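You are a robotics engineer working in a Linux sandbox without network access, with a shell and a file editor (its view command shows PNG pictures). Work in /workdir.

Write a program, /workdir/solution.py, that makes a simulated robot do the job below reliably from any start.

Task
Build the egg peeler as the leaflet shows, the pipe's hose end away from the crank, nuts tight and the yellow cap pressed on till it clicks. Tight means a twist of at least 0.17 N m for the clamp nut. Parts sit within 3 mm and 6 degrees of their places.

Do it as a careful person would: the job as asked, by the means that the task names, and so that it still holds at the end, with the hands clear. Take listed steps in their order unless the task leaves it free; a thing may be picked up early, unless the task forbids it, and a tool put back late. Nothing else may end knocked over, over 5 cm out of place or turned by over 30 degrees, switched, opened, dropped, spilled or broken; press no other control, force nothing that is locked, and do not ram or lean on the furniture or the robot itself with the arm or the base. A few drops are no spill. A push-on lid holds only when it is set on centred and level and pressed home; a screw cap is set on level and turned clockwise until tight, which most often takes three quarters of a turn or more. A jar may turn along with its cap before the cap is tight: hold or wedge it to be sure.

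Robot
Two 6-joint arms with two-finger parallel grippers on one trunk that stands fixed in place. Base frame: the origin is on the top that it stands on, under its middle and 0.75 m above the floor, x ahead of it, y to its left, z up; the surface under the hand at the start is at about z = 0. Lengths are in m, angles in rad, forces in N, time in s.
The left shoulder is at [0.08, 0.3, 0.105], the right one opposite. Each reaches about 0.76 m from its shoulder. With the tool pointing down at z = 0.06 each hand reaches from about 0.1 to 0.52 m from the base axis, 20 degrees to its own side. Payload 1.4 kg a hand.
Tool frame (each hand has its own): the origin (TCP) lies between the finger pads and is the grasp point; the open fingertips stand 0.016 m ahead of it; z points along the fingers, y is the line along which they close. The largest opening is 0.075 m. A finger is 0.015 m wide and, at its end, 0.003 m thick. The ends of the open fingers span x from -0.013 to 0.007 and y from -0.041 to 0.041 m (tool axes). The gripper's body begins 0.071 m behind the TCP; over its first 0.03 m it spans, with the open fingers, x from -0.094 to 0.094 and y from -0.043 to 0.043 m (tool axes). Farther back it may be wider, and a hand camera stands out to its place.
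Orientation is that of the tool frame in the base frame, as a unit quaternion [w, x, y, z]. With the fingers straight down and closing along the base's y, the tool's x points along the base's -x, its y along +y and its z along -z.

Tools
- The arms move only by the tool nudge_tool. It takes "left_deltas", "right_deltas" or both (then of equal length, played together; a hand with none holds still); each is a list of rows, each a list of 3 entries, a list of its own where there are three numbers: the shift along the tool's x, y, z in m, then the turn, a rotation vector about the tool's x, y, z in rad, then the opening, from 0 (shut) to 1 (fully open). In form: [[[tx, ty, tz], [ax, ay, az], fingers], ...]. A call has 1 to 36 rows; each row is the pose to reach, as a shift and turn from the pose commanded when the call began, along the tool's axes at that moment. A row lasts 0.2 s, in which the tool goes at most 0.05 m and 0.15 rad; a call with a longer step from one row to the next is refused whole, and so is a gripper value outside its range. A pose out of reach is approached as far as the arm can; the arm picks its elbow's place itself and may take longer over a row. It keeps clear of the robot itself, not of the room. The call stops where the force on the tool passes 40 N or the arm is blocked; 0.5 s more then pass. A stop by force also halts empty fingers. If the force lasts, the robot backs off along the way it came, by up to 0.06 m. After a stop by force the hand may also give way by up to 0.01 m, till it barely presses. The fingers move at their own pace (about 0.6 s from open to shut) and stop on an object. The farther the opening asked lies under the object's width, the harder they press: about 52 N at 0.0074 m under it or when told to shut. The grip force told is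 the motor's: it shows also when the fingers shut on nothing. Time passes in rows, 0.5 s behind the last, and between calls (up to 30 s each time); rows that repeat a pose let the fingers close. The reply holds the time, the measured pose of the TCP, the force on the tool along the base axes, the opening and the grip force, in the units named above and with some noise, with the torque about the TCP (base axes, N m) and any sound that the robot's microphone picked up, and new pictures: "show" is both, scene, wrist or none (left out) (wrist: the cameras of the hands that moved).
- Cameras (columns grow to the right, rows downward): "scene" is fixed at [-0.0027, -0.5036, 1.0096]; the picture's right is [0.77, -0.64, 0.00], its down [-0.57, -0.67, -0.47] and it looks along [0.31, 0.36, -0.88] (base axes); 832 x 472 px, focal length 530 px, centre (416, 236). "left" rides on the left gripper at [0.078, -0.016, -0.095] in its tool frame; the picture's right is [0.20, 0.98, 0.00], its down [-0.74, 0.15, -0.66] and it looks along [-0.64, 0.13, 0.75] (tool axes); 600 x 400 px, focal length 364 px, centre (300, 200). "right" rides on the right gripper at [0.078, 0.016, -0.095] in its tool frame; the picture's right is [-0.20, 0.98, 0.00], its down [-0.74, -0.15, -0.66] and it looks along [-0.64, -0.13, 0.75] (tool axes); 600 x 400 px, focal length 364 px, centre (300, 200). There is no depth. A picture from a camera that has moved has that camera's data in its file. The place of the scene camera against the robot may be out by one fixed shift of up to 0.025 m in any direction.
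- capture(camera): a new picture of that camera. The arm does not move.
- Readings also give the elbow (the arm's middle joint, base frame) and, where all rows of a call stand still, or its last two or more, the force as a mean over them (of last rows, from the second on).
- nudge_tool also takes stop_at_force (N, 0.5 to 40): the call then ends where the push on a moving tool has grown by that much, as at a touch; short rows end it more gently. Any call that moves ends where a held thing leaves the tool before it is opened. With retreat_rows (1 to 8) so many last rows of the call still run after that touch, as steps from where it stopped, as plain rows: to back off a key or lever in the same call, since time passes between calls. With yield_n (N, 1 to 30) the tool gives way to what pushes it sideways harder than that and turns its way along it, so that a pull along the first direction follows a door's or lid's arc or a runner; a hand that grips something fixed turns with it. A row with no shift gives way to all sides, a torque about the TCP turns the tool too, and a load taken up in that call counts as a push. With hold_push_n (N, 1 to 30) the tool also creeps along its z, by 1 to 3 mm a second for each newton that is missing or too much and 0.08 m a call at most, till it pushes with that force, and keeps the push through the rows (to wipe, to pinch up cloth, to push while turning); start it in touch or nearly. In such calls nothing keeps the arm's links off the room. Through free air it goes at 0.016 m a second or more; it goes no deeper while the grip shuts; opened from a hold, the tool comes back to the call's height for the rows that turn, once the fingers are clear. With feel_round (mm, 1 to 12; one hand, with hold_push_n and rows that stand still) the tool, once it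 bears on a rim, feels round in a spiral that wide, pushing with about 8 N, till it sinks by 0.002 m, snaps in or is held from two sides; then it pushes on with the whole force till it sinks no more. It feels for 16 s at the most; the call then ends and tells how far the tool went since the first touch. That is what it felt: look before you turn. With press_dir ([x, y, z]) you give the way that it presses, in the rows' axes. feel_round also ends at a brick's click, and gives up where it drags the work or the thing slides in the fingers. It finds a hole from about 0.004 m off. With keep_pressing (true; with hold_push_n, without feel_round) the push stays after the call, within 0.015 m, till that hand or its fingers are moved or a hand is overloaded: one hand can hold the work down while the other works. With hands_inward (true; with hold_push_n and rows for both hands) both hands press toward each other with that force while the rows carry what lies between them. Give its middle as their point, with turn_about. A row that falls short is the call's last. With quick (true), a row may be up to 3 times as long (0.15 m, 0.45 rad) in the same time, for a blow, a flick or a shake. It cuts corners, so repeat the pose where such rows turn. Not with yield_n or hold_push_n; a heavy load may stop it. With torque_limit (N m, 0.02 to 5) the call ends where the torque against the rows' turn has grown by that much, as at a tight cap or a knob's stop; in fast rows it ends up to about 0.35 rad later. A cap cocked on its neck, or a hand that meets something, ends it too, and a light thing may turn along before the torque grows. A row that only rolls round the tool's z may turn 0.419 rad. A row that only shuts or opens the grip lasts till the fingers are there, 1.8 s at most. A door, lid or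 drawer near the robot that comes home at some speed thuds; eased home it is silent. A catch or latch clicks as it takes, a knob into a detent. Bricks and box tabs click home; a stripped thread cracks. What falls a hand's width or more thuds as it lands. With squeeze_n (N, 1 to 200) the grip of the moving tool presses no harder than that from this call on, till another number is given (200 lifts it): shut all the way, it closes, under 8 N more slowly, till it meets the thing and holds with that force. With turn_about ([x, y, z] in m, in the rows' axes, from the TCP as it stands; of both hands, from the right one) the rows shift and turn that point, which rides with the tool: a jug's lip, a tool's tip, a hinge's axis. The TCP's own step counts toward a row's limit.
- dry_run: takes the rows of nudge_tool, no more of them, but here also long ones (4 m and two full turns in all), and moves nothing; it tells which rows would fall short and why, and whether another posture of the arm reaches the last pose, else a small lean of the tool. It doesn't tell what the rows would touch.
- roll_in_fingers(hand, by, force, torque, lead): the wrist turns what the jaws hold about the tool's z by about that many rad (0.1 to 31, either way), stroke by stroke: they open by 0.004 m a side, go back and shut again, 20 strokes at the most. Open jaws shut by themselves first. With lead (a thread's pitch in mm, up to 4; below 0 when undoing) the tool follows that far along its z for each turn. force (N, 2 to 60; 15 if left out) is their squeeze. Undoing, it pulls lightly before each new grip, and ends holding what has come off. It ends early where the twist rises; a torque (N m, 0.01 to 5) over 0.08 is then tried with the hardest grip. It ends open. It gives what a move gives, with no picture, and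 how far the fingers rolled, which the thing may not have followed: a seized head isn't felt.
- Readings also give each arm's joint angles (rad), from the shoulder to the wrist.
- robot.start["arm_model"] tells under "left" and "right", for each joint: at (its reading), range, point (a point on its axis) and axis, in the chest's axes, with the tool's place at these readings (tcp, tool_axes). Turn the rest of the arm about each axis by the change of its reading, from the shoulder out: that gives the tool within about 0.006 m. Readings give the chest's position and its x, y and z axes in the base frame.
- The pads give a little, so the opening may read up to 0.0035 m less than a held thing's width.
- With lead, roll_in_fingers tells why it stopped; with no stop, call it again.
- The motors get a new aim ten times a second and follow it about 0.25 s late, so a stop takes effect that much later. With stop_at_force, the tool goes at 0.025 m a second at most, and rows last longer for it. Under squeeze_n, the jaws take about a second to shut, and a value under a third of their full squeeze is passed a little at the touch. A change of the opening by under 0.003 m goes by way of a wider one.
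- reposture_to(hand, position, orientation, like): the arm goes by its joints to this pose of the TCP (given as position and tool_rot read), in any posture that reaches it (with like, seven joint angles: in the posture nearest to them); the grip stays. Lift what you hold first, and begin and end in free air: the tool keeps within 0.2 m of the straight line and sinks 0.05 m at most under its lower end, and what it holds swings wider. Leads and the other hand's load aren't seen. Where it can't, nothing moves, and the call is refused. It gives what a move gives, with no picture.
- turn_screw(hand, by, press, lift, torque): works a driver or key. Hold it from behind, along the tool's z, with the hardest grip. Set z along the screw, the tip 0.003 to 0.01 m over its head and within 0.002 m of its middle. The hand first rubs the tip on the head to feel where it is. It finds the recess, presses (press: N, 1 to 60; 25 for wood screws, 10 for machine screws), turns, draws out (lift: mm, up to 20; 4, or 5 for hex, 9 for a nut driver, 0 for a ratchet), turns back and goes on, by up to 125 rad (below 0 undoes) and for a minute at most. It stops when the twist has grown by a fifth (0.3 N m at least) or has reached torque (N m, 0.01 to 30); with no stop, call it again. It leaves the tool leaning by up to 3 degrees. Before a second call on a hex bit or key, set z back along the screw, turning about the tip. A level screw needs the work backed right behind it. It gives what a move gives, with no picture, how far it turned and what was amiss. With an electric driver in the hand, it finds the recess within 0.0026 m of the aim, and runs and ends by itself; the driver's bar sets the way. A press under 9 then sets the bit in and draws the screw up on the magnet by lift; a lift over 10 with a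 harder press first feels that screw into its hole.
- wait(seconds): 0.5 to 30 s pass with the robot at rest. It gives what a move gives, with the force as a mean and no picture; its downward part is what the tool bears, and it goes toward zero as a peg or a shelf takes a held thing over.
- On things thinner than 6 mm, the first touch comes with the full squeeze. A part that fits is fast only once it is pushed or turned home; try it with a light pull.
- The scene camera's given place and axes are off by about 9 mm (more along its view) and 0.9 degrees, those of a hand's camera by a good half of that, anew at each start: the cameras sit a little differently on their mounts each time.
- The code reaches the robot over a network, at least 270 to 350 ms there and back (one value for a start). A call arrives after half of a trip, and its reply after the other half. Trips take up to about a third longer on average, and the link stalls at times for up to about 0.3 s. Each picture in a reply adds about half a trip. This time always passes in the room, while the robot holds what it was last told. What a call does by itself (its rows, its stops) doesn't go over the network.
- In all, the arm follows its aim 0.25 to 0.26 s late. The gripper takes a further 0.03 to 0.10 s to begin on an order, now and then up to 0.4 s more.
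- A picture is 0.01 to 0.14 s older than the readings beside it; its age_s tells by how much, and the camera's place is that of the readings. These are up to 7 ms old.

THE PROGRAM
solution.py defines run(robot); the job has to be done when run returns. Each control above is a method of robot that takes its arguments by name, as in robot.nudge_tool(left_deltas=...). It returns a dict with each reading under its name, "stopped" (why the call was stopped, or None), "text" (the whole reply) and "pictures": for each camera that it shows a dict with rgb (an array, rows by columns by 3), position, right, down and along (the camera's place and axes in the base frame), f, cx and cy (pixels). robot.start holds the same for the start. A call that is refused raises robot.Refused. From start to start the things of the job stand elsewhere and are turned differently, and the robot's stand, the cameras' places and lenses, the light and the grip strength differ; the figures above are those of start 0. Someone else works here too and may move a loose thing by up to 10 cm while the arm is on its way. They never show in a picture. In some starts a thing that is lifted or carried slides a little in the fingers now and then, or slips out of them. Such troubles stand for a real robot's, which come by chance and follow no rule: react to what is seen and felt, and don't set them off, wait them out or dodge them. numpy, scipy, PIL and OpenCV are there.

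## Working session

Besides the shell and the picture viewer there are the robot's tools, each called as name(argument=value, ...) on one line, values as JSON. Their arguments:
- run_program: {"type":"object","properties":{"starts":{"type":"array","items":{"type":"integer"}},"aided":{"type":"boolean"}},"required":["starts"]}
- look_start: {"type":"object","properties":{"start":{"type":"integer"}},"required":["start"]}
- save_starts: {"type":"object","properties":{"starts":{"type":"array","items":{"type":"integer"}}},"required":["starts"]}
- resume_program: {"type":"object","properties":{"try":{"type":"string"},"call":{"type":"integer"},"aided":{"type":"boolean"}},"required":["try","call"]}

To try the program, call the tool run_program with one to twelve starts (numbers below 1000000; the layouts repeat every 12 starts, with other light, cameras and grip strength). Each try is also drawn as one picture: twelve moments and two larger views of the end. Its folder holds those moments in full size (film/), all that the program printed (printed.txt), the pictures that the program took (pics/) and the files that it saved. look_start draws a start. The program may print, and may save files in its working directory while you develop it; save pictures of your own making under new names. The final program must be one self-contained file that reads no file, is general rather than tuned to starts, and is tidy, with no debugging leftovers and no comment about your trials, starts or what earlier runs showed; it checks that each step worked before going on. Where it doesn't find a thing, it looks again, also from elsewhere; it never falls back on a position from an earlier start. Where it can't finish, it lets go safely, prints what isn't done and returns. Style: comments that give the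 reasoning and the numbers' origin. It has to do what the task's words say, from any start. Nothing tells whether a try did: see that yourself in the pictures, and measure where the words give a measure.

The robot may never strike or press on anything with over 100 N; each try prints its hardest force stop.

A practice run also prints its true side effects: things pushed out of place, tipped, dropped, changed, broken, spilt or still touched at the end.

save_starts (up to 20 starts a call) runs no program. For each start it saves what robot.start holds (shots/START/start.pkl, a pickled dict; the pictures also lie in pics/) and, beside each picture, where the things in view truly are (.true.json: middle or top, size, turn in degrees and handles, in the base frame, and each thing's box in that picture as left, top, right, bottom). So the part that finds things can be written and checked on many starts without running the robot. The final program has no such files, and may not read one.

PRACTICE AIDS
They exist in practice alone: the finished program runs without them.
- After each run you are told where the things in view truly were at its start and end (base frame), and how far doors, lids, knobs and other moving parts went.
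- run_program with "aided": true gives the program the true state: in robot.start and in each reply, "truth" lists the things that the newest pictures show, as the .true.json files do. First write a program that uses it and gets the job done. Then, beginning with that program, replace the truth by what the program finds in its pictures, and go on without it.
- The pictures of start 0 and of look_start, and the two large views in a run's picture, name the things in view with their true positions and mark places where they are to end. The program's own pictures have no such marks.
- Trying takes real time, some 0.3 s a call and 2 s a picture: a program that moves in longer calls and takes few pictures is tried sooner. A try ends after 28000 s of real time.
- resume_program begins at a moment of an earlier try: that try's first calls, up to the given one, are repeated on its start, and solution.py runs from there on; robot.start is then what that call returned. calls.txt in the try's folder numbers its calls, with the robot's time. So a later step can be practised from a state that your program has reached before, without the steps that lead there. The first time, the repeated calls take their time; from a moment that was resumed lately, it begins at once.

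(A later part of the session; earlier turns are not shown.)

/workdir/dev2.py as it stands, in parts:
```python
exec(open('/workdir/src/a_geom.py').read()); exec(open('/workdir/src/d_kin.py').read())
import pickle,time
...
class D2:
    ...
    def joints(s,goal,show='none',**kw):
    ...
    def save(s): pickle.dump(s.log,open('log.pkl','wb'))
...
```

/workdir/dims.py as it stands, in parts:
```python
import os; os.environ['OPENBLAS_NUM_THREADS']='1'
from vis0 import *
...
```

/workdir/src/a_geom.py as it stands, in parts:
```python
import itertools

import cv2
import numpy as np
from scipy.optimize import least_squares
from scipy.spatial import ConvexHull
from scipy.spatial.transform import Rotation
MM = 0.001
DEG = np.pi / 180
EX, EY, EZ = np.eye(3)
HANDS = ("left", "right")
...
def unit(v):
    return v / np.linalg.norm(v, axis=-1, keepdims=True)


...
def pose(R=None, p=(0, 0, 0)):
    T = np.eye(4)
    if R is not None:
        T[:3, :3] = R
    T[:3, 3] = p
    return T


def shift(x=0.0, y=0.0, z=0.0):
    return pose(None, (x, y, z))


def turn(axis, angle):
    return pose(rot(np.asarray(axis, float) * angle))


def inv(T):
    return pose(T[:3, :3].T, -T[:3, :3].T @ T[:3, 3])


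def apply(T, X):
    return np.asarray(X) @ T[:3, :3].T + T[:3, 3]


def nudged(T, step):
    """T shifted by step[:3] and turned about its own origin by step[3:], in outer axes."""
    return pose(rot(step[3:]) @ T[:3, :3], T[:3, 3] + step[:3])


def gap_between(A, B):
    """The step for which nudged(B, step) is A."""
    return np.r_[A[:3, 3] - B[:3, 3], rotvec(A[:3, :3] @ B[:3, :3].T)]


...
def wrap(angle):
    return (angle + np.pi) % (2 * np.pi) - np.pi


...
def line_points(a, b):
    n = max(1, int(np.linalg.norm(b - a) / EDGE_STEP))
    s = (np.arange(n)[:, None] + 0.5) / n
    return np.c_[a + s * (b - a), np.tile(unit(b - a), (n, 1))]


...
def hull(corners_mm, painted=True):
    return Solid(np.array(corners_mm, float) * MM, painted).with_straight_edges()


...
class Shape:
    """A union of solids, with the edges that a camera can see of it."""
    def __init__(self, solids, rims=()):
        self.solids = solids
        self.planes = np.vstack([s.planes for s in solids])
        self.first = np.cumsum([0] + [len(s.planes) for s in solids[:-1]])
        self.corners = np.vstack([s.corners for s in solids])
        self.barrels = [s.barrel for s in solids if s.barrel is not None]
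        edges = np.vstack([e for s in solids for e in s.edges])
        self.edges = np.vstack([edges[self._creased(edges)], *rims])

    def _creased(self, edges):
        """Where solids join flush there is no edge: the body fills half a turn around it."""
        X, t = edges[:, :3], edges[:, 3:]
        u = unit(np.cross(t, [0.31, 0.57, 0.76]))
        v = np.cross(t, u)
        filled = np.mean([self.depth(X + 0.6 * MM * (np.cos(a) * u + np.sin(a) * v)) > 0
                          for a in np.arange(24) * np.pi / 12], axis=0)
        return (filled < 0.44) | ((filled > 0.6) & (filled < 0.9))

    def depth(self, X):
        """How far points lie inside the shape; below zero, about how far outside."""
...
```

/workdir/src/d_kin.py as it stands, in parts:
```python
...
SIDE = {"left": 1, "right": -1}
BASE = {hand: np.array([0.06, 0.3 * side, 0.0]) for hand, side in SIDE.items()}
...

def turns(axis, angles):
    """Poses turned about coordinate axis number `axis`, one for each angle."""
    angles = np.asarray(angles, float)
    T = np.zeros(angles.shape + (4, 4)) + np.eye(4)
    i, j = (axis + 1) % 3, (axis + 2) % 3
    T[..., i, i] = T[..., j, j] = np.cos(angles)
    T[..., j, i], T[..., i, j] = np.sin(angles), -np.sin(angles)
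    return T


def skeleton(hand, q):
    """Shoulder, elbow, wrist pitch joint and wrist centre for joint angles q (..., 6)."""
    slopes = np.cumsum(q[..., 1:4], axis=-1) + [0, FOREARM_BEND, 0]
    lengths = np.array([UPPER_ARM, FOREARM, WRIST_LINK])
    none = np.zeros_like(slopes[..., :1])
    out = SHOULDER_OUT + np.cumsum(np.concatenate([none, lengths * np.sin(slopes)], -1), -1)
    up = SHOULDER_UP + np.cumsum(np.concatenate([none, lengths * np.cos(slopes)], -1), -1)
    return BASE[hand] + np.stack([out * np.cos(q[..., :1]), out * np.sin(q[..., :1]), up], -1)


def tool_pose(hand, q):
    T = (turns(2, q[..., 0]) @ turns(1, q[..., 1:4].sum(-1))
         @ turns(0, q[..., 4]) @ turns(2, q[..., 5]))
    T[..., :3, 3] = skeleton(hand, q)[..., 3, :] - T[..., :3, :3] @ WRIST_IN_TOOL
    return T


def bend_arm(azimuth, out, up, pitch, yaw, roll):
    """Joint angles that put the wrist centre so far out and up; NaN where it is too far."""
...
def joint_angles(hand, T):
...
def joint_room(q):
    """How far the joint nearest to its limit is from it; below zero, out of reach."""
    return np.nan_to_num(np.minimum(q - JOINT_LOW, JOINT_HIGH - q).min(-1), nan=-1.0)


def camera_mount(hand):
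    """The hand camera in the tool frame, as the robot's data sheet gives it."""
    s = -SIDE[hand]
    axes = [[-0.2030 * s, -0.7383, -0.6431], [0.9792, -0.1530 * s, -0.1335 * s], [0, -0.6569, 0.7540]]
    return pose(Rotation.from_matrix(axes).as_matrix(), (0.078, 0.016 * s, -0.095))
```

```bash
cd /workdir; cat > src/c_vision.py <<'E'


# ---------------------------------------------------------------- the gripper as the camera sees it

# Corners of one finger's outline in the tool frame (mm), with y counted from its pad.
FINGER_OUTLINE = np.array([(-52.7, 2.27, -37.45), (-7.04, -0.39, 13.75), (4.67, 0.19, 16.38),
                           (5.92, 2.58, 16.25), (6.21, 7.4, -11.79), (6.36, 22.69, -48.73)])
FINGER_TIP = [(-7, 0, 14), (5, 0, 16.3), (-7, 2.6, 14), (6, 2.6, 16.3),
              (-30, 0, -12), (6.2, 0, -12), (-30, 4, -12), (6.2, 7.4, -12)]
FINGER_ROOT = FINGER_TIP[4:] + [(-82, 0, -70), (6.4, 0, -70), (-82, 8, -70), (6.4, 32, -70)]
FINGER = {side: Shape([hull(np.array(corners) * [1, side, 1]) for corners in (FINGER_TIP, FINGER_ROOT)])
          for side in BOTH}


def fingers_at(tool, gap):
    return [(FINGER[side], tool @ shift(y=side * gap / 2)) for side in BOTH]


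class FingerOutline:
    """The edges of the open fingers that stand out against any background."""

    def __init__(self, gap):
        corners = [(FINGER_OUTLINE * [1, side, 1]) * MM + [0, side * gap / 2, 0] for side in BOTH]
        self.edges = np.vstack([line_points(a, b) for row in corners for a, b in zip(row, row[1:])])

    def outline(self, eye):
        return self.edges

    def hides(self, X, eye):
        return np.zeros(len(X), bool)


# ---------------------------------------------------------------- pictures

# Colours as (hue, spread of hue, least saturation). Hue and saturation are the angle and the
# length of (log red/green, log blue/green), which do not depend on the brightness.
HUES = {"green": (-140, 28, 0.25), "yellow": (-80, 15, 0.55), "orange": (-46, 14, 0.68),
        "copper": (-44, 18, 0.55), "blue": (128, 28, 0.3), "red": (-6, 22, 0.55),
        "teal": (174, 22, 0.45), "wood": (-52, 16, 0.3)}


def ramp(x, low, high):
    return np.clip((x - low) / (high - low), 0, 1)


def gradients(image):
    """Gradients of brightness and of two colour differences, relative to the local brightness."""
    image = cv2.GaussianBlur(image, (0, 0), 0.7)
    grey = image.mean(axis=2)
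    layers = np.dstack([grey, image[..., 0] - image[..., 1], image[..., 2] - image[..., 1]])
    level = 32 * (cv2.GaussianBlur(grey, (0, 0), 6) + 30)[..., None]  # 32: the Scharr kernel's gain
    return cv2.Scharr(layers, -1, 1, 0) / level, cv2.Scharr(layers, -1, 0, 1) / level


def edge_maps(gx, gy, spread):
    """For eight directions, how clearly (0 to 1) an edge facing that way lies near each pixel."""
    xx, xy, yy = (gx ** 2).sum(2), (gx * gy).sum(2), (gy ** 2).sum(2)
    maps = []
    for angle in np.arange(8) * np.pi / 8:
        c, s = np.float32([np.cos(angle), np.sin(angle)])
        along = np.maximum(xx * c * c + 2 * xy * c * s + yy * s * s, 0)
        power = along * (along / (xx + yy + 1e-9)) ** 6
        near = cv2.dilate(power / (power + 0.035 ** 2), np.ones((spread, spread), np.uint8))
        maps.append(cv2.GaussianBlur(near, (0, 0), spread / 3))
    return np.array(maps)


def direction_bin(normal):
    return np.round(np.arctan2(normal[..., 1], normal[..., 0]) * 8 / np.pi).astype(int) % 8


class View:
    """A picture of a hand camera, with the joint angles and the opening that it was taken at."""

    def __init__(self, picture, arm, joints, gap):
        self.arm, self.joints, self.gap = arm, joints, gap
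        self.focal = picture["f"]
        self.centre = np.array([picture["cx"], picture["cy"]]) - 0.5
        image = picture["rgb"].astype(np.float32)
        self.height, self.width = image.shape[:2]
        # The table fills much of every picture and is grey: it gives the white balance.
        sample = image[::4, ::4].reshape(-1, 3) + 1
        grey = sample.mean(axis=1)
        plain = (np.ptp(sample, axis=1) < 0.25 * grey) & (grey > 50)
        if plain.sum() > 200:
            image /= np.median(sample[plain] / grey[plain, None], axis=0)
        self.image = image
        self.gx, self.gy = gradients(image)
        self.refresh()

    def refresh(self):
        """Take the camera's place from the arm's present calibration."""
        self.tool = self.arm.true_tool(self.joints)
        self.pose = self.tool @ self.arm.mount
        self.eye = self.pose[:3, 3]
        self.fingers = fingers_at(self.tool, self.gap)

    def local(self, X):
        return (X - self.eye) @ self.pose[:3, :3]

    def pixels(self, X):
        X = self.local(X)
        return self.centre + self.focal * X[..., :2] / np.maximum(X[..., 2:], 1e-3)

    def frames(self, X):
        """Whether points fall into the picture; its lowest tenth shows the gripper's body."""
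        u, v = np.moveaxis(self.pixels(X), -1, 0)
        return (u > 3) & (u < self.width - 4) & (v > 3) & (v < 0.9 * self.height)

    def shows(self, X, hiders=()):
        clear = self.frames(X)
        for shape, T in [*self.fingers, *hiders]:
            if clear.any():
                back = inv(T)
                clear[clear] = ~shape.hides(apply(back, X[clear]), apply(back, self.eye), 0.7 * MM)
        return clear

    def edges_of(self, shape, T, hiders=(), most=1200):
        """The shape's edge points that are in sight, and their share of those facing the camera."""
        eye = apply(inv(T), self.eye)
        edges = shape.outline(eye)
        if len(edges) > most:
            edges = edges[np.linspace(0, len(edges) - 1, most).astype(int)]
        edges = edges[~shape.hides(edges[:, :3], eye)]
        clear = self.shows(apply(T, edges[:, :3]), hiders)
        return edges[clear], clear.sum() / max(len(edges), 1)

    def normals(self, X, tangents):
        """In the picture: unit normals of edges, and how little each edge is foreshortened."""
        X, tangents = self.local(X), tangents @ self.pose[:3, :3]
        along = tangents[:, :2] - X[:, :2] / X[:, 2:] * tangents[:, 2:]
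        length = np.linalg.norm(along, axis=1) + 1e-9
        return np.c_[-along[:, 1], along[:, 0]] / length[:, None], np.minimum(length, 1)

    def crossings(self, uv, normal, reach):
        """Edges met along each normal: their offsets in pixels and their clearness, 0 to 1."""
        steps = np.arange(-reach, reach + 0.01, 0.5)
        us, vs = (np.float32(uv[:, [k]] + normal[:, [k]] * steps) for k in (0, 1))
        gx, gy = (cv2.remap(g, us, vs, cv2.INTER_LINEAR) for g in (self.gx, self.gy))
        along = ((gx * normal[:, 0, None, None] + gy * normal[:, 1, None, None]) ** 2).sum(2)
        g = np.sqrt(along) * (along / ((gx ** 2 + gy ** 2).sum(2) + 1e-9)) ** 2
        before, g, after = g[:, :-2], g[:, 1:-1], g[:, 2:]
        peak = (g > before) & (g >= after)
        vertex = (before - after) / np.minimum(before - 2 * g + after, -1e-9)
        return steps[1:-1] + 0.25 * np.where(peak, vertex, 0), peak * g ** 2 / (g ** 2 + 0.03 ** 2)

    def colour_at(self, X, colour):
        uv = np.round(self.pixels(X)).astype(int)
        return likeness(self.image[uv[:, 1], uv[:, 0]], colour)


def likeness(rgb, colour):
    """How well, from 0 to 1, pixels agree with a named colour."""
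    a, b = (np.log((rgb[..., k] + 8) / (rgb[..., 1] + 8)) for k in (0, 2))
    saturation, grey = np.hypot(a, b), rgb.mean(axis=-1)
    if colour == "pale":
        return ramp(saturation, 0.36, 0.24) * ramp(grey, 45, 95)
    if colour == "dark":
        return ramp(saturation, 0.3, 0.18) * ramp(grey, 150, 100)
    hue, spread, least = HUES[colour]
    off = np.abs(wrap(np.arctan2(b, a) - hue * DEG)) / DEG
    return ramp(off, 1.4 * spread, spread) * ramp(saturation, 0.8 * least, least)


# ---------------------------------------------------------------- fitting a model to a picture

Match = namedtuple("Match", "pose score share certainty")


def leeway(level_mm, up_mm, tilt_deg, yaw_deg):
    """A prior on a pose, as the inverse of its variances."""
    return np.diag(1 / np.r_[np.array([level_mm, level_mm, up_mm]) * MM,
                             np.array([tilt_deg, tilt_deg, yaw_deg]) * DEG] ** 2)


def fit(view, shape, T, prior, blurs=(4, 2.5, 1.5, 0.8), hiders=(), expected=None):
    """Move a model until its edges lie on the picture's. Each edge point is drawn to the edges
    within about `blur` pixels; narrowing that step by step sheds the wrong ones."""
    expected = T if expected is None else expected
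    for blur in blurs:
        edges, share = view.edges_of(shape, T, hiders)
        if len(edges) < 10:
            return Match(T, 0.0, 0.0, np.zeros((6, 6)))
        X = apply(T, edges[:, :3])
        start = view.pixels(X)
        normal, length = view.normals(X, edges[:, 3:] @ T[:3, :3].T)
        offsets, clearness = view.crossings(start, normal, np.ceil(2.5 * blur + 1))
        for _ in range(4):
            X = apply(T, edges[:, :3])
            moved = ((view.pixels(X) - start) * normal).sum(1)
            pull = clearness * np.exp(-0.5 * ((offsets - moved[:, None]) / blur) ** 2)
            total = pull.sum(1) + 1e-9
            error = (pull * offsets).sum(1) / total - moved
            weight = total / (total + 0.15) * length * pull.max(1) / (2 * blur) ** 2
            local = view.local(X)
            slope = np.c_[normal, -(normal * local[:, :2]).sum(1) / local[:, 2]]
            slope = slope * view.focal / local[:, 2:] @ view.pose[:3, :3].T
            J = np.c_[slope, np.cross(X - T[:3, 3], slope)]
            certainty = (J * weight[:, None]).T @ J
            T = nudged(T, np.linalg.solve(certainty + prior,
                                          J.T @ (weight * error) + prior @ gap_between(expected, T)))
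    return Match(T, (pull.max(1) * length).sum() / length.sum(), share, certainty)


def slid(view, shape, T, reach, hiders=()):
    """T, shifted across the line of sight by up to `reach` to where most of its edges find one."""
    edges, _ = view.edges_of(shape, T, hiders, 400)
    if len(edges) < 10:
        return T
    X = apply(T, edges[:, :3])
    uv, depth = view.pixels(X), view.local(X)[:, 2].mean()
    normal, length = view.normals(X, edges[:, 3:] @ T[:3, :3].T)
    n = int(np.ceil(reach * view.focal / depth))
    low = np.maximum(uv.min(0).astype(int) - n - 4, 0)
    window = np.s_[low[1]:int(uv[:, 1].max()) + n + 5, low[0]:int(uv[:, 0].max()) + n + 5]
    maps = np.pad(edge_maps(view.gx[window], view.gy[window], 3), ((0, 0), (n, n), (n, n)),
                  constant_values=0.2)
    total = np.zeros((2 * n + 1, 2 * n + 1))
    for (u, v), k, weight in zip(np.round(uv - low).astype(int), direction_bin(normal), length):
        total += weight * maps[k, v:v + 2 * n + 1, u:u + 2 * n + 1]
    row, column = np.unravel_index(total.argmax(), total.shape)
    return shift(*view.pose[:3, :2] @ np.array([column - n, row - n]) * depth / view.focal) @ T


def measure_mount(view):
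    """Where the camera sits on the gripper, from the outline of the open fingers."""
    outline = FingerOutline(view.gap)
    X = apply(view.tool, outline.edges[:, :3])
    inside = view.frames(X)
    X = X[inside]
    normal, _ = view.normals(X, outline.edges[inside, 3:] @ view.tool[:3, :3].T)
    maps = edge_maps(view.gx, view.gy, 3)
    shifts = np.array(list(itertools.product(np.arange(-13, 13.1), repeat=3))) * MM
    uv = np.round(view.pixels(X[::2] + shifts[:, None])).astype(int)
    uv = np.clip(uv, 0, [view.width - 1, view.height - 1])
    best = shifts[maps[direction_bin(normal[::2]), uv[..., 1], uv[..., 0]].mean(1).argmax()]
    view.fingers = []
    match = fit(view, outline, shift(*best) @ view.tool, leeway(5, 5, 0.3, 0.3), (3, 2, 1, 0.8))
    return inv(match.pose) @ view.pose, match.score


# ---------------------------------------------------------------- searching a picture

AREA_LOW, AREA_HIGH = np.array([-0.08, -0.8]), np.array([0.8, 0.8])  # all that the arms can reach
SEARCH_HEIGHT = 0.012
TILE = 32


class Overhead:
    """A picture redrawn as from straight above. There a thing keeps its size and, within one
    tile, its look wherever it lies, so a template can be slid over it cheaply."""

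    def __init__(self, view, hiders=()):
        self.view = view
        self.low = np.maximum(view.eye[:2] - 0.52, AREA_LOW)
        high = np.minimum(view.eye[:2] + 0.52, AREA_HIGH)
        xs, ys = (self.low[k] + MM * np.arange((high[k] - self.low[k]) // (4 * MM) * 4) for k in (0, 1))
        X = np.stack([*np.meshgrid(xs, ys), np.full((len(ys), len(xs)), SEARCH_HEIGHT)], -1)
        uv = np.float32(view.pixels(X))
        image = cv2.remap(view.image, uv[..., 0], uv[..., 1], cv2.INTER_LINEAR,
                          borderMode=cv2.BORDER_REPLICATE)
        coarse = X[::4, ::4]
        clear = view.shows(coarse.reshape(-1, 3), hiders).reshape(coarse.shape[:2])
        self.clear = cv2.erode(np.uint8(clear), np.ones((3, 3), np.uint8)).repeat(2, 0).repeat(2, 1) > 0
        self.image = image[::2, ::2]
        self.edges = edge_maps(*gradients(image), 3)[:, ::2, ::2]

    def layers(self, colour, step):
        """Eight edge maps and one of the colour, in cells of `step` times 2 mm. What is out of
        sight counts a little, as it speaks neither for nor against."""
        maps = np.concatenate([self.edges, likeness(self.image, colour)[None]])
        if step > 1:
            maps = np.array([cv2.dilate(m, np.ones((2 * step - 1,) * 2, np.uint8)) for m in maps])
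        maps = np.where(self.clear, maps, 0.28)[:, ::step, ::step]
        return np.uint8(255 * maps)

    def search(self, kind, rests=None, within=None):
        """Rough poses of things of this kind, as (score, pose), the best first."""
        step = 2 if kind.radius > 0.14 else 1
        cell = 2 * MM * step
        layers = self.layers(kind.colour, step)
        margin = int(1.6 * kind.radius / cell) + 2 * TILE
        windows = sliding_window_view(np.pad(layers, ((0, 0), (margin, margin), (margin, margin)),
                                             constant_values=70), (TILE, TILE), axis=(1, 2))
        # Only tiles are tried around which there is some of the thing's colour next to edges.
        hint = np.float32((layers[8] > 128) & (layers[:8].max(0) > 150))
        hint = cv2.boxFilter(hint, -1, (TILE + int(0.7 * kind.radius / cell),) * 2, normalize=False)
        found = []
        for row, column in itertools.product(*(range(0, n - TILE // 2, TILE) for n in hint.shape)):
            middle = np.r_[self.low + cell * (np.array([column, row]) + TILE // 2), 0]
            if hint[row + TILE // 2, column + TILE // 2] < 0.8 * kind.radius / cell:
                continue
            if within is not None and np.linalg.norm(middle[:2] - within[0][:2]) > within[1] + TILE * cell:
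                continue
            for rest in kind.rests if rests is None else rests:
                poses = shift(*middle) @ headings_of(kind, rest, cell)
                scores = np.array([self._slide(kind, T, windows, cell, margin) for T in poses])
                for _ in range(min(kind.count, 3)):
                    k, v, u = np.unravel_index(scores.argmax(), scores.shape)
                    place = shift(cell * (u - TILE // 2), cell * (v - TILE // 2))
                    found.append((scores[k, v, u], place @ poses[k]))
                    scores[:, max(v - 7, 0):v + 8, max(u - 7, 0):u + 8] = 0
        return sorted(found, key=lambda entry: -entry[0])

    def _slide(self, kind, T, windows, cell, margin):
        eye = self.view.eye
        edges = facing_edges(kind, apply(inv(T), eye))
        X = apply(T, np.vstack([edges[:, :3], edges[:, :3] + MM * edges[:, 3:], kind.shape.body]))
        xy = eye[:2] + (X[:, :2] - eye[:2]) * (SEARCH_HEIGHT - eye[2]) / (X[:, 2:] - eye[2])
        n = len(edges)
        along = xy[n:2 * n] - xy[:n]
        cells = np.round((xy - self.low) / cell).astype(int) + margin - TILE // 2
        cells = np.clip(cells, 0, np.array(windows.shape[2:0:-1]) - 1)
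        outline = windows[direction_bin(along[:, ::-1] * [-1, 1]), cells[:n, 1], cells[:n, 0]]
        colour = windows[8, cells[2 * n:, 1], cells[2 * n:, 0]]
        return (outline.sum(0, np.uint16) / (255 * n)
                * (0.4 + 0.6 * colour.sum(0, np.uint16) / (255 * len(colour))))


def headings_of(kind, rest, cell):
    """A way of lying, turned in steps that move the thing's ends by under two cells."""
    if kind.spin is not None and abs(rest[2, :3] @ kind.spin) > 0.99:
        return rest[None]
    span = np.pi if any(rest[2, :3] @ twin[:3, :3] @ rest[2, :3] > 0.99 for twin in kind.twins[1:]) \
        else 2 * np.pi
    n = int(np.ceil(span * kind.radius / (2.6 * cell)))
    return turns(2, np.arange(n) * span / n) @ rest


FACING_EDGES = {}


def facing_edges(kind, eye):
    """Up to 80 edge points seen from about that direction; kept, as many directions recur."""
    direction = np.round(unit(eye) * 5)
    key = (kind.name, *direction)
    if key not in FACING_EDGES:
        eye = 0.4 * unit(direction)
        edges = kind.shape.outline(eye)
        edges = edges[np.linspace(0, len(edges) - 1, min(len(edges), 500)).astype(int)]
        edges = edges[~kind.shape.hides(edges[:, :3], eye) & (np.abs(edges[:, 3:] @ unit(eye)) < 0.85)]
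        FACING_EDGES[key] = edges[np.linspace(0, len(edges) - 1, min(len(edges), 80)).astype(int)]
    return FACING_EDGES[key]
E
python - <<'E'
s=open('/workdir/src/a_geom.py').read()
s=s.replace('import itertools\n','import itertools\nfrom collections import namedtuple\n').replace('import numpy as np\n','import numpy as np\nfrom numpy.lib.stride_tricks import sliding_window_view\n')
s=s.replace('''        self.edges = np.vstack([edges[self._creased(edges)], *rims])
''','''        self.edges = np.vstack([edges[self._creased(edges)], *rims])
        self.body = self._body_points()

    def _body_points(self):
        """Two dozen points spread through the parts that have the main colour."""
        chance = np.random.default_rng(0)
        painted = [s for s in self.solids if s.painted]
        sizes = np.array([ConvexHull(s.corners).area for s in painted])
        picks = [painted[k].corners for k in chance.choice(len(painted), 24, p=sizes / sizes.sum())]
        return np.array([0.25 * c.mean(0) + 0.75 * chance.dirichlet(np.full(len(c), 1 / len(c))) @ c
                         for c in picks])
''')
s=s.replace('''def inv(T):''','''def turns(axis, angles):
    """Poses turned about coordinate axis number `axis`, one for each angle."""
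    angles = np.asarray(angles, float)
    T = np.zeros(angles.shape + (4, 4)) + np.eye(4)
    i, j = (axis + 1) % 3, (axis + 2) % 3
    T[..., i, i] = T[..., j, j] = np.cos(angles)
    T[..., j, i], T[..., i, j] = np.sin(angles), -np.sin(angles)
    return T


def inv(T):''')
open('/workdir/src/a_geom.py','w').write(s)
s=open('/workdir/src/d_kin.py').read()
a=s.index('def turns'); b=s.index('def skeleton'); s=s[:a]+s[b:]
open('/workdir/src/d_kin.py','w').write(s)
E
cat > lib.py <<'E'
import os; os.environ.setdefault('OPENBLAS_NUM_THREADS','1')
import glob,pickle,time,sys
_src=''.join(open(f).read() for f in sorted(glob.glob('/workdir/src/*.py')))
open('/tmp/all_%d.py'%os.getuid(),'w').write(_src)
exec(compile(_src,'/tmp/all_%d.py'%os.getuid(),'exec'))
np.set_printoptions(precision=2,suppress=True,linewidth=170)
U=np.array([1000]*3+[1/DEG]*3)
def draw(v,items,s=1,gam=0.8,hiders=()):
    im=np.clip(255*(np.maximum(v.image[:,:,::-1],0)/255.)**gam,0,255).astype(np.uint8); im=cv2.resize(im,None,fx=s,fy=s,interpolation=cv2.INTER_CUBIC)
    for sh,T in items:
        E,_=v.edges_of(sh,T,hiders,3000)
        for u in (v.pixels(apply(T,E[:,:3]))+0.5)*s-0.5: cv2.circle(im,tuple(int(x) for x in np.round(u*16)),9,(255,0,255),-1,cv2.LINE_AA,4)
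    return im
def truths(L):
    out={}
    for r in L:
        for t in r.get('truth',[]): out[(t['name'],tuple(np.round(t['centre'],2)))]=t
    return list(out.values())
E
cat > t9.py <<'E'
from lib import *
class A:
    def __init__(s,h): s.hand=h; s.mount=camera_mount(h); s.off=np.zeros(6)
    def true_tool(s,q): return tool_pose(s.hand,q+s.off)
def mkview(r,arm):
    h=arm.hand; p=r['pictures'][h]; R=Rotation.from_matrix(np.array([p['right'],p['down'],p['along']]).T).as_matrix()@camera_mount(h)[:3,:3].T
    return View(p,arm,joint_angles(h,pose(R,r[h+'_position'])),r[h+'_finger_gap'])
if __name__=='__main__':
  for s in map(int,sys.argv[1:]):
    L=pickle.load(open(f'runs/009_start{s}/log.pkl','rb')); tr=[t for t in truths(L) if 'frame' in t['name']][0]
    print(s,len(truths(L)))
    for h in HANDS:
        arm=A(h); V=[mkview(r,arm) for r in L]
        t=time.time(); M=[measure_mount(v) for v in V[:4]]; print(h,'mount',[(np.round(gap_between(m,arm.mount)*U,1)[:3].tolist(),round(sc,2)) for m,sc in M],round(time.time()-t,1))
        arm.mount=max(M,key=lambda m:m[1])[0]
        for v in V[1:]:
            v.refresh(); t=time.time(); O=Overhead(v); t1=time.time(); F=O.search(FRAME); t2=time.time()
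            if not F: continue
            sc,T=F[0]; m=fit(v,FRAME.shape,T,leeway(30,30,6,10),(8,5,3,1.5,0.8))
            print(f'  {sc:.2f} {m.score:.2f} sh{m.share:.2f}',gap_between(m.pose,shift(*tr['centre'][:2])@turn(EZ,tr['yaw']*DEG))*U,f'{t1-t:.2f} {t2-t1:.2f} {time.time()-t2:.2f}')
E
python t9.py 2 9
```

```text
2 18
left mount [([-4.7, -2.2, 3.6], np.float64(0.87)), ([-4.8, -2.1, 3.3], np.float64(0.86)), ([-4.7, -2.1, 3.5], np.float64(0.86)), ([-4.7, -2.0, 3.5], np.float64(0.86))] 1.0
  0.31 0.29 sh0.39 [100.86 129.4    9.09   3.64  -1.41 -78.04] 0.39 0.16 0.04
  0.76 0.75 sh0.98 [11.79  1.35  5.21  1.   -3.26  0.93] 0.36 0.52 0.06
  0.62 0.75 sh0.90 [ 7.16 13.14 -7.42  2.82 -2.62  0.98] 0.33 0.27 0.05
  0.26 0.49 sh0.30 [-47.09  89.68 -22.42  -2.09   2.46 100.42] 0.29 0.12 0.04
  0.40 0.71 sh0.59 [  31.2    61.25   12.93    6.56   -3.03 -177.94] 0.50 0.39 0.05
right mount [([-1.0, 2.8, -2.4], np.float64(0.83)), ([-1.1, 2.6, -2.3], np.float64(0.89)), ([-1.1, 2.7, -2.6], np.float64(0.85)), ([-1.0, 2.7, -2.3], np.float64(0.88))] 0.9
  0.37 0.24 sh0.69 [  18.93 -619.47  -43.34    1.27    0.19  -82.2 ] 0.39 0.26 0.05
  0.36 0.83 sh0.28 [-0.43  2.21  5.59  1.73  2.93 -1.83] 0.37 0.18 0.03
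  0.24 0.27 sh0.17 [ 24.84  -7.23   9.46   0.42   0.09 -10.51] 0.32 0.10 0.03
  0.29 0.27 sh0.63 [-266.66 -602.21  -12.33    0.36    1.4    97.01] 0.41 0.15 0.04
  0.27 0.28 sh0.35 [ -77.71 -495.07   -5.3     1.74   -0.16    8.32] 0.23 0.25 0.03
  0.32 0.23 sh0.75 [  48.05 -601.93  -16.2     3.82    5.84  -82.81] 0.25 0.18 0.05
  0.28 0.16 sh0.49 [ 27.12  14.63  -9.24   7.5    0.77 173.57] 0.54 0.20 0.04
9 16
left mount [([-2.5, -1.1, 0.4], np.float64(0.86)), ([-2.6, -0.9, 0.2], np.float64(0.79)), ([-2.5, -0.9, 0.5], np.float64(0.83)), ([-2.5, -0.9, 0.5], np.float64(0.8))] 0.9
  0.37 0.67 sh0.41 [ 2.65 11.04 -7.56  2.17 -2.75 -1.83] 0.32 0.13 0.04
  0.78 0.73 sh0.90 [11.39 -2.57  3.28 -0.   -3.7  -1.58] 0.33 0.28 0.05
  0.55 0.70 sh0.76 [  8.47  10.77 -10.68   2.1   -4.07  -1.18] 0.38 0.24 0.05
  0.26 0.30 sh0.75 [292.3  108.54 -16.46  -0.04   2.75  -1.36] 0.31 0.14 0.05
  0.40 0.28 sh0.44 [-10.47  -2.85   4.85  -0.97  -0.25  -7.91] 0.52 0.25 0.04
right mount [([0.9, -2.8, 11.5], np.float64(0.89)), ([0.9, -2.8, 11.7], np.float64(0.9)), ([1.0, -2.9, 11.6], np.float64(0.85)), ([0.8, -2.8, 11.6], np.float64(0.89))] 0.9
  0.38 0.34 sh0.51 [  43.95 -567.93    6.84   -1.74    0.33  -89.59] 0.42 0.18 0.05
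  0.50 0.82 sh0.48 [-6.21 -3.49 -9.62 -0.8   1.7   1.23] 0.34 0.27 0.04
  0.39 0.23 sh0.70 [  90.07 -107.62    7.26   -1.24    8.86  -88.5 ] 0.36 0.20 0.05
  0.22 0.42 sh0.28 [ -73.49 -438.73  -13.27    2.15    1.2    89.26] 0.51 0.20 0.04
  0.31 0.23 sh0.66 [ 115.51 -583.32    0.93    1.5     5.98  -90.61] 0.33 0.20 0.05
  0.31 0.25 sh0.97 [ 280.81  -47.8    -1.66    7.64    5.45 -173.58] 0.56 0.20 0.06
```

```bash
cd /workdir; python - <<'E'
s=open('/workdir/src/c_vision.py').read()
s=s.replace("np.arange(-13, 13.1), repeat=3","np.arange(-18, 18.1, 1.5), repeat=3")
open('/workdir/src/c_vision.py','w').write(s)
E
cat > t10.py <<'E'
from t9 import *
def calibrate(arms,m0,S,F):
    def setup(x):
        for i,h in enumerate(HANDS):
            arms[h].off=x[3+12*i:9+12*i]*DEG; arms[h].mount=nudged(m0[h],x[9+12*i:15+12*i]/U)
        return nudged(F,np.r_[x[:2]*MM,0,0,0,x[2]*DEG])
    def res(x):
        G=setup(x)
        return np.concatenate([W@gap_between(v.arm.true_tool(v.joints)@v.arm.mount@seen,G) for v,seen,W in S]+[x[3:]/np.tile([2,2,2,2,2,4,1,1,1,.3,.3,.3],2),x[:3]/50])
    s=least_squares(res,np.zeros(27),loss='soft_l1',f_scale=2); return setup(s.x),s
def load(s,run='009',verbose=True):
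    L=pickle.load(open(f'runs/{run}_start{s}/log.pkl','rb')); TR=truths(L); tr=[t for t in TR if 'frame' in t['name']][0]; Ft=shift(*tr['centre'][:2])@turn(EZ,tr['yaw']*DEG)
    arms={h:A(h) for h in HANDS}; V=[]
    for h in HANDS:
        W=[mkview(r,arms[h]) for r in L if h in r['pictures']]; arms[h].mount=measure_mount(W[2])[0]; V+=W[1:]
    m0={h:arms[h].mount for h in HANDS}; F=Ft
    for rnd in range(2):
        S=[]
        for v in V:
            v.refresh()
            if v.edges_of(FRAME.shape,F)[1]<0.25: continue
            m=fit(v,FRAME.shape,slid(v,FRAME.shape,F,0.035 if rnd==0 else 0.008),leeway(30,30,6,10),(8,5,3,1.5,0.8) if rnd==0 else (3,1.5,0.8))
            if m.score>0.55 and m.share>0.2:
                cov=np.linalg.inv(m.certainty+leeway(30,30,6,10))+np.linalg.inv(leeway(0.5,0.5,0.1,0.1)); S.append((v,inv(v.pose)@m.pose,np.linalg.cholesky(np.linalg.inv(cov)).T))
        F,sol=calibrate(arms,m0,S,Ft)
    for v in V: v.refresh()
    if verbose:
        print(s,''.join(v.arm.hand[0] for v,_,_ in S),'frame',sol.x[:3],'rms',sol.fun[:6*len(S)].std().round(2),'off',arms['left'].off/DEG,arms['right'].off/DEG)
    return L,TR,arms,V,F
if __name__=='__main__':
    for s in range(12):
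        L,TR,arms,V,F=load(s); pickle.dump(({h:(a.off,a.mount) for h,a in arms.items()},F),open(f'runs/009_start{s}/cal.pkl','wb'))
E
python t10.py
```

```text
0 lllrr frame [-1.78 -2.72 -0.5 ] rms 0.97 off [-0.3  -0.91  0.94 -0.57  0.21 -0.58] [-0.56  0.89 -0.23  2.06  0.02 -1.24]
1 lllrrr frame [-5.45  0.8   0.72] rms 1.21 off [ 1.17 -0.66  1.16  1.44  2.3   0.45] [ 0.23 -0.59  0.26  0.52 -1.33 -5.07]
2 llllrr frame [-14.05   8.49   2.53] rms 0.99 off [ 2.75 -1.47  2.12  3.96  1.51  1.52] [ 2.53  0.22 -0.27 -0.33  0.99 -3.37]
3 llrrrr frame [ 3.12 -9.84 -2.25] rms 1.27 off [-1.06 -0.83  0.27 -3.48  0.14 -1.2 ] [-2.42 -0.15  0.49  0.64 -2.45  2.15]
4 lllrrr frame [ -6.19 -16.58  -2.37] rms 1.51 off [-3.08 -0.65 -0.14 -2.07 -0.15 -0.88] [-1.92 -0.88  1.62  3.44  1.57 -1.53]
5 lllrrr frame [5.03 1.07 1.07] rms 0.98 off [ 1.15 -0.95  0.92 -0.48  1.   -3.52] [ 1.27 -1.06  0.61 -2.8   1.77  0.32]
6 lrrrrr frame [10.43  8.25  1.47] rms 0.62 off [ 0.91  0.83  0.31  0.74 -1.89  2.38] [ 0.79 -0.79  0.34 -4.   -2.67 -2.77]
7 lllllr frame [-1.26  3.55  0.48] rms 0.93 off [ 0.5  -0.6   0.66  0.19  0.05  1.68] [ 0.53 -0.09 -0.62 -0.43  1.66  1.8 ]
8 lllll frame [-14.41   2.5    0.33] rms 0.84 off [ 0.12 -1.29  1.9   2.19 -0.26  1.35] [0. 0. 0. 0. 0. 0.]
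9 llllrr frame [-5.3   5.56  1.99] rms 0.94 off [ 1.85 -1.01  1.46  1.93  0.1  -2.55] [ 0.69 -0.93  0.04 -0.73 -1.05  0.07]
10 lllrrr frame [-6.13  2.18  0.25] rms 0.76 off [ 0.5  -0.66  1.36  1.42 -0.02  0.92] [-0.24 -0.53  0.88  0.09 -2.89 -2.96]
11 lllllr frame [ 4.91 -3.23 -0.72] rms 0.67 off [-0.18 -0.7   0.45 -1.93  2.02  3.55] [-0.84 -0.43 -0.44  0.63 -1.46  0.39]
```

```bash
cd /workdir; cat > solution.py <<'E'
import sys; sys.path.insert(0,'/workdir')
from dev2 import *
def views(h,F,n):
    rng=np.random.default_rng(1); N=150000; sd=SIDE[h]
    q=bend_arm(rng.uniform(-1.6,1.6,N),rng.uniform(.12,.44,N),rng.uniform(.25,.52,N),np.pi-rng.uniform(-.3,1.0,N),rng.uniform(-.9,.9,N),rng.uniform(-2,2,N))
    q=q[joint_room(q)>0.08]; T=tool_pose(h,q)
    B=np.array(list(itertools.product((-.094,.094),(-.05,.05),(-.071,-.16)))+[(0,.04,.016),(0,-.04,.016)])
    P=B@T[:,:3,:3].transpose(0,2,1)+T[:,None,:3,3]
    ok=(P[...,2].min(1)>0.135)&(P[...,0].max(1)<0.49)&((P[...,1]*sd).min(1)>0.02)&(np.linalg.norm((P-BASE[h])[...,:2],axis=2).min(1)>0.1)&(np.linalg.norm(P[...,:2],axis=2).min(1)>0.1)
    q,T=q[ok],T[ok]; C=T@camera_mount(h); g=apply(F,[(x,y,0.03) for x in (-.14,-.05,.05,.14) for y in (-.06,.06)])
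    X=(g[None]-C[:,None,:3,3])@C[:,:3,:3]; uv=364*X[...,:2]/np.maximum(X[...,2:],1e-3)+[300,200]
    ok=(((np.abs(uv[...,0]-300)<280)&(uv[...,1]>10)&(uv[...,1]<220)).sum(1)>=6)&(np.linalg.norm(X,axis=2).mean(1)<0.42)
    q=q[ok]; out=[q[0]]
    for k in range(n-1): out.append(q[np.linalg.norm((q[:,None]-np.array(out))*[1,1,1,1,1,.4],axis=2).min(1).argmax()])
    return sorted(out,key=lambda q:q[5])
def run(robot):
    D=D2(robot); D.log.append(robot.start)
    tr=[t for t in robot.start['truth'] if 'frame' in t['name']][0]; F=shift(*tr['centre'][:2])@turn(EZ,tr['yaw']*DEG)
    q=np.array([0,0,1.6,1.3,0,0]); D.joints({'left':q,'right':q})
    V={h:views(h,F,14) for h in HANDS}
    for k in range(14):
        goal={h:V[h][k] for h in HANDS}
        low=min(apply(T,[(0,.04,.016),(0,-.04,.016),(.094,0,-.071),(-.094,0,-.071)])[:,2].min() for h in HANDS for T in tool_pose(h,np.linspace(D.q(h),goal[h],15)))
        if low<0.125: D.joints({h:np.r_[goal[h][0],0,1.6,1.2,0,goal[h][5]] for h in HANDS})
        D.joints(goal,'wrist')
    D.save()
E
```

```text
(no output)
```

run_program(starts=[4,10,5], aided=true)

```text
start 4: the program ran to its end; ended at 47 s after 15 calls; force stops 0; side effects: none; picture: runs/010_start4/film.png
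truly, at the start (base frame, m): peeler frame middle [0.384, 0.002, 0.053], turned 107.0 degrees; shell pan middle [0.19, 0.279, 0.019], turned 111.0 degrees; bearing block middle [0.345, 0.471, 0.013], turned 87.0 degrees; bearing block middle [0.318, 0.248, 0.021], turned 0.0 degrees; drive roller middle [0.369, 0.308, 0.026], turned -90.0 degrees; idle roller middle [0.424, 0.319, 0.026], turned -90.0 degrees; spray pipe middle [0.481, 0.313, 0.028], turned -90.0 degrees; bearing clamp middle [0.185, -0.292, 0.032], turned 3.0 degrees; side guard middle [0.435, -0.27, 0.031], turned -90.0 degrees; bearing clamp middle [0.111, -0.471, 0.032], turned 164.0 degrees; side guard middle [0.49, -0.27, 0.031], turned -90.0 degrees; spacer middle [0.599, -0.247, 0.013], turned 178.0 degrees; crank wheel middle [0.409, -0.442, 0.028], turned 166.0 degrees; clamp nut middle [0.325, -0.23, 0.015], turned 145.0 degrees; clamp nut middle [0.245, 0.039, 0.007], turned -159.0 degrees; clamp nut middle [0.216, -0.496, 0.007], turned 178.0 degrees
truly, at the end (base frame, m): peeler frame middle [0.384, 0.002, 0.053], turned 107.0 degrees; shell pan middle [0.19, 0.279, 0.019], turned 111.0 degrees; bearing block middle [0.345, 0.471, 0.013], turned 87.0 degrees; bearing block middle [0.318, 0.248, 0.021], turned 0.0 degrees; drive roller middle [0.369, 0.308, 0.026], turned -90.0 degrees; idle roller middle [0.424, 0.319, 0.026], turned -90.0 degrees; spray pipe middle [0.481, 0.313, 0.028], turned -90.0 degrees; bearing clamp middle [0.185, -0.292, 0.032], turned 3.0 degrees; side guard middle [0.435, -0.27, 0.031], turned -90.0 degrees; bearing clamp middle [0.111, -0.471, 0.032], turned 164.0 degrees; side guard middle [0.49, -0.27, 0.031], turned -90.0 degrees; spacer middle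 [0.599, -0.247, 0.013], turned 178.0 degrees; crank wheel middle [0.409, -0.442, 0.028], turned 166.0 degrees; clamp nut middle [0.325, -0.23, 0.015], turned 145.0 degrees; clamp nut middle [0.245, 0.039, 0.007], turned -159.0 degrees; clamp nut middle [0.216, -0.496, 0.007], turned 178.0 degrees

start 10: the program ran to its end; ended at 53 s after 16 calls; force stops 0; side effects: none; picture: runs/010_start10/film.png
truly, at the start (base frame, m): peeler frame middle [0.307, -0.017, 0.053], turned -93.0 degrees; shell pan middle [0.234, 0.449, 0.021], turned -76.0 degrees; bearing block middle [0.319, 0.43, 0.021], turned -166.0 degrees; drive roller middle [0.369, 0.308, 0.026], turned -90.0 degrees; idle roller middle [0.424, 0.319, 0.026], turned -90.0 degrees; spray pipe middle [0.5, -0.025, 0.01], turned 86.0 degrees; bearing clamp middle [0.188, -0.063, 0.032], turned -7.0 degrees; side guard middle [0.435, -0.27, 0.031], turned -90.0 degrees; bearing clamp middle [0.291, -0.278, 0.04], turned 179.0 degrees; side guard middle [0.49, -0.27, 0.031], turned -90.0 degrees; crank wheel middle [0.406, -0.467, 0.025], turned -12.0 degrees; clamp nut middle [0.189, -0.382, 0.007], turned 176.0 degrees; clamp nut middle [0.322, -0.437, 0.015], turned 176.0 degrees; clamp nut middle [0.118, -0.172, 0.007], turned 99.0 degrees; clamp nut middle [0.186, -0.453, 0.007], turned 24.0 degrees; spindle cap middle [0.596, -0.249, 0.008], turned 112.0 degrees
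truly, at the end (base frame, m): peeler frame middle [0.307, -0.017, 0.053], turned -93.0 degrees; shell pan middle [0.234, 0.449, 0.021], turned -76.0 degrees; bearing block middle [0.319, 0.43, 0.021], turned -166.0 degrees; bearing block middle [0.438, -0.028, 0.013], turned 10.0 degrees; drive roller middle [0.369, 0.308, 0.026], turned -90.0 degrees; idle roller middle [0.424, 0.319, 0.026], turned -90.0 degrees; spray pipe middle [0.5, -0.025, 0.01], turned 86.0 degrees; bearing clamp middle [0.188, -0.063, 0.032], turned -7.0 degrees; side guard middle [0.435, -0.27, 0.031], turned -90.0 degrees; bearing clamp middle [0.291, -0.278, 0.04], turned 179.0 degrees; side guard middle [0.49, -0.27, 0.031], turned -90.0 degrees; spacer middle [0.128, -0.246, 0.013], turned -12.0 degrees; crank wheel middle [0.406, -0.467, 0.025], turned -12.0 degrees; clamp nut middle [0.189, -0.382, 0.007], turned 176.0 degrees; clamp nut middle [0.322, -0.437, 0.015], turned 176.0 degrees; clamp nut middle [0.118, -0.172, 0.007], turned 99.0 degrees

start 5: the program ran to its end; ended at 49 s after 15 calls; force stops 0; side effects: none; picture: runs/010_start5/film.png
truly, at the start (base frame, m): peeler frame middle [0.33, -0.005, 0.053], turned -90.0 degrees; shell pan middle [0.16, 0.235, 0.014], turned -97.0 degrees; bearing block middle [0.196, 0.401, 0.018], turned -127.0 degrees; bearing block middle [0.115, -0.018, 0.013], turned -24.0 degrees; drive roller middle [0.369, 0.308, 0.026], turned -90.0 degrees; idle roller middle [0.424, 0.319, 0.026], turned -90.0 degrees; spray pipe middle [0.312, 0.331, 0.018], turned 93.0 degrees; bearing clamp middle [0.469, -0.077, 0.032], turned 126.0 degrees; side guard middle [0.435, -0.27, 0.031], turned -90.0 degrees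; bearing clamp middle [0.321, -0.252, 0.04], turned -168.0 degrees; side guard middle [0.49, -0.27, 0.031], turned -90.0 degrees; spacer middle [0.52, -0.26, 0.021], turned -66.0 degrees; crank wheel middle [0.414, -0.422, 0.028], turned 44.0 degrees; clamp nut middle [0.216, -0.071, 0.007], turned -114.0 degrees; clamp nut middle [0.117, -0.437, 0.007], turned -35.0 degrees; clamp nut middle [0.173, -0.108, 0.007], turned 95.0 degrees
truly, at the end (base frame, m): peeler frame middle [0.33, -0.005, 0.053], turned -90.0 degrees; shell pan middle [0.16, 0.235, 0.014], turned -97.0 degrees; bearing block middle [0.196, 0.401, 0.018], turned -127.0 degrees; bearing block middle [0.115, -0.018, 0.013], turned -24.0 degrees; drive roller middle [0.369, 0.308, 0.026], turned -90.0 degrees; idle roller middle [0.424, 0.319, 0.026], turned -90.0 degrees; spray pipe middle [0.312, 0.331, 0.018], turned 93.0 degrees; bearing clamp middle [0.469, -0.077, 0.032], turned 126.0 degrees; side guard middle [0.435, -0.27, 0.031], turned -90.0 degrees; bearing clamp middle [0.321, -0.252, 0.04], turned -168.0 degrees; side guard middle [0.49, -0.27, 0.031], turned -90.0 degrees; spacer middle [0.52, -0.26, 0.021], turned -66.0 degrees; crank wheel middle [0.414, -0.422, 0.028], turned 44.0 degrees; clamp nut middle [0.216, -0.071, 0.007], turned -114.0 degrees; clamp nut middle [0.117, -0.437, 0.007], turned -35.0 degrees; clamp nut middle [0.173, -0.108, 0.007], turned 95.0 degrees
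```

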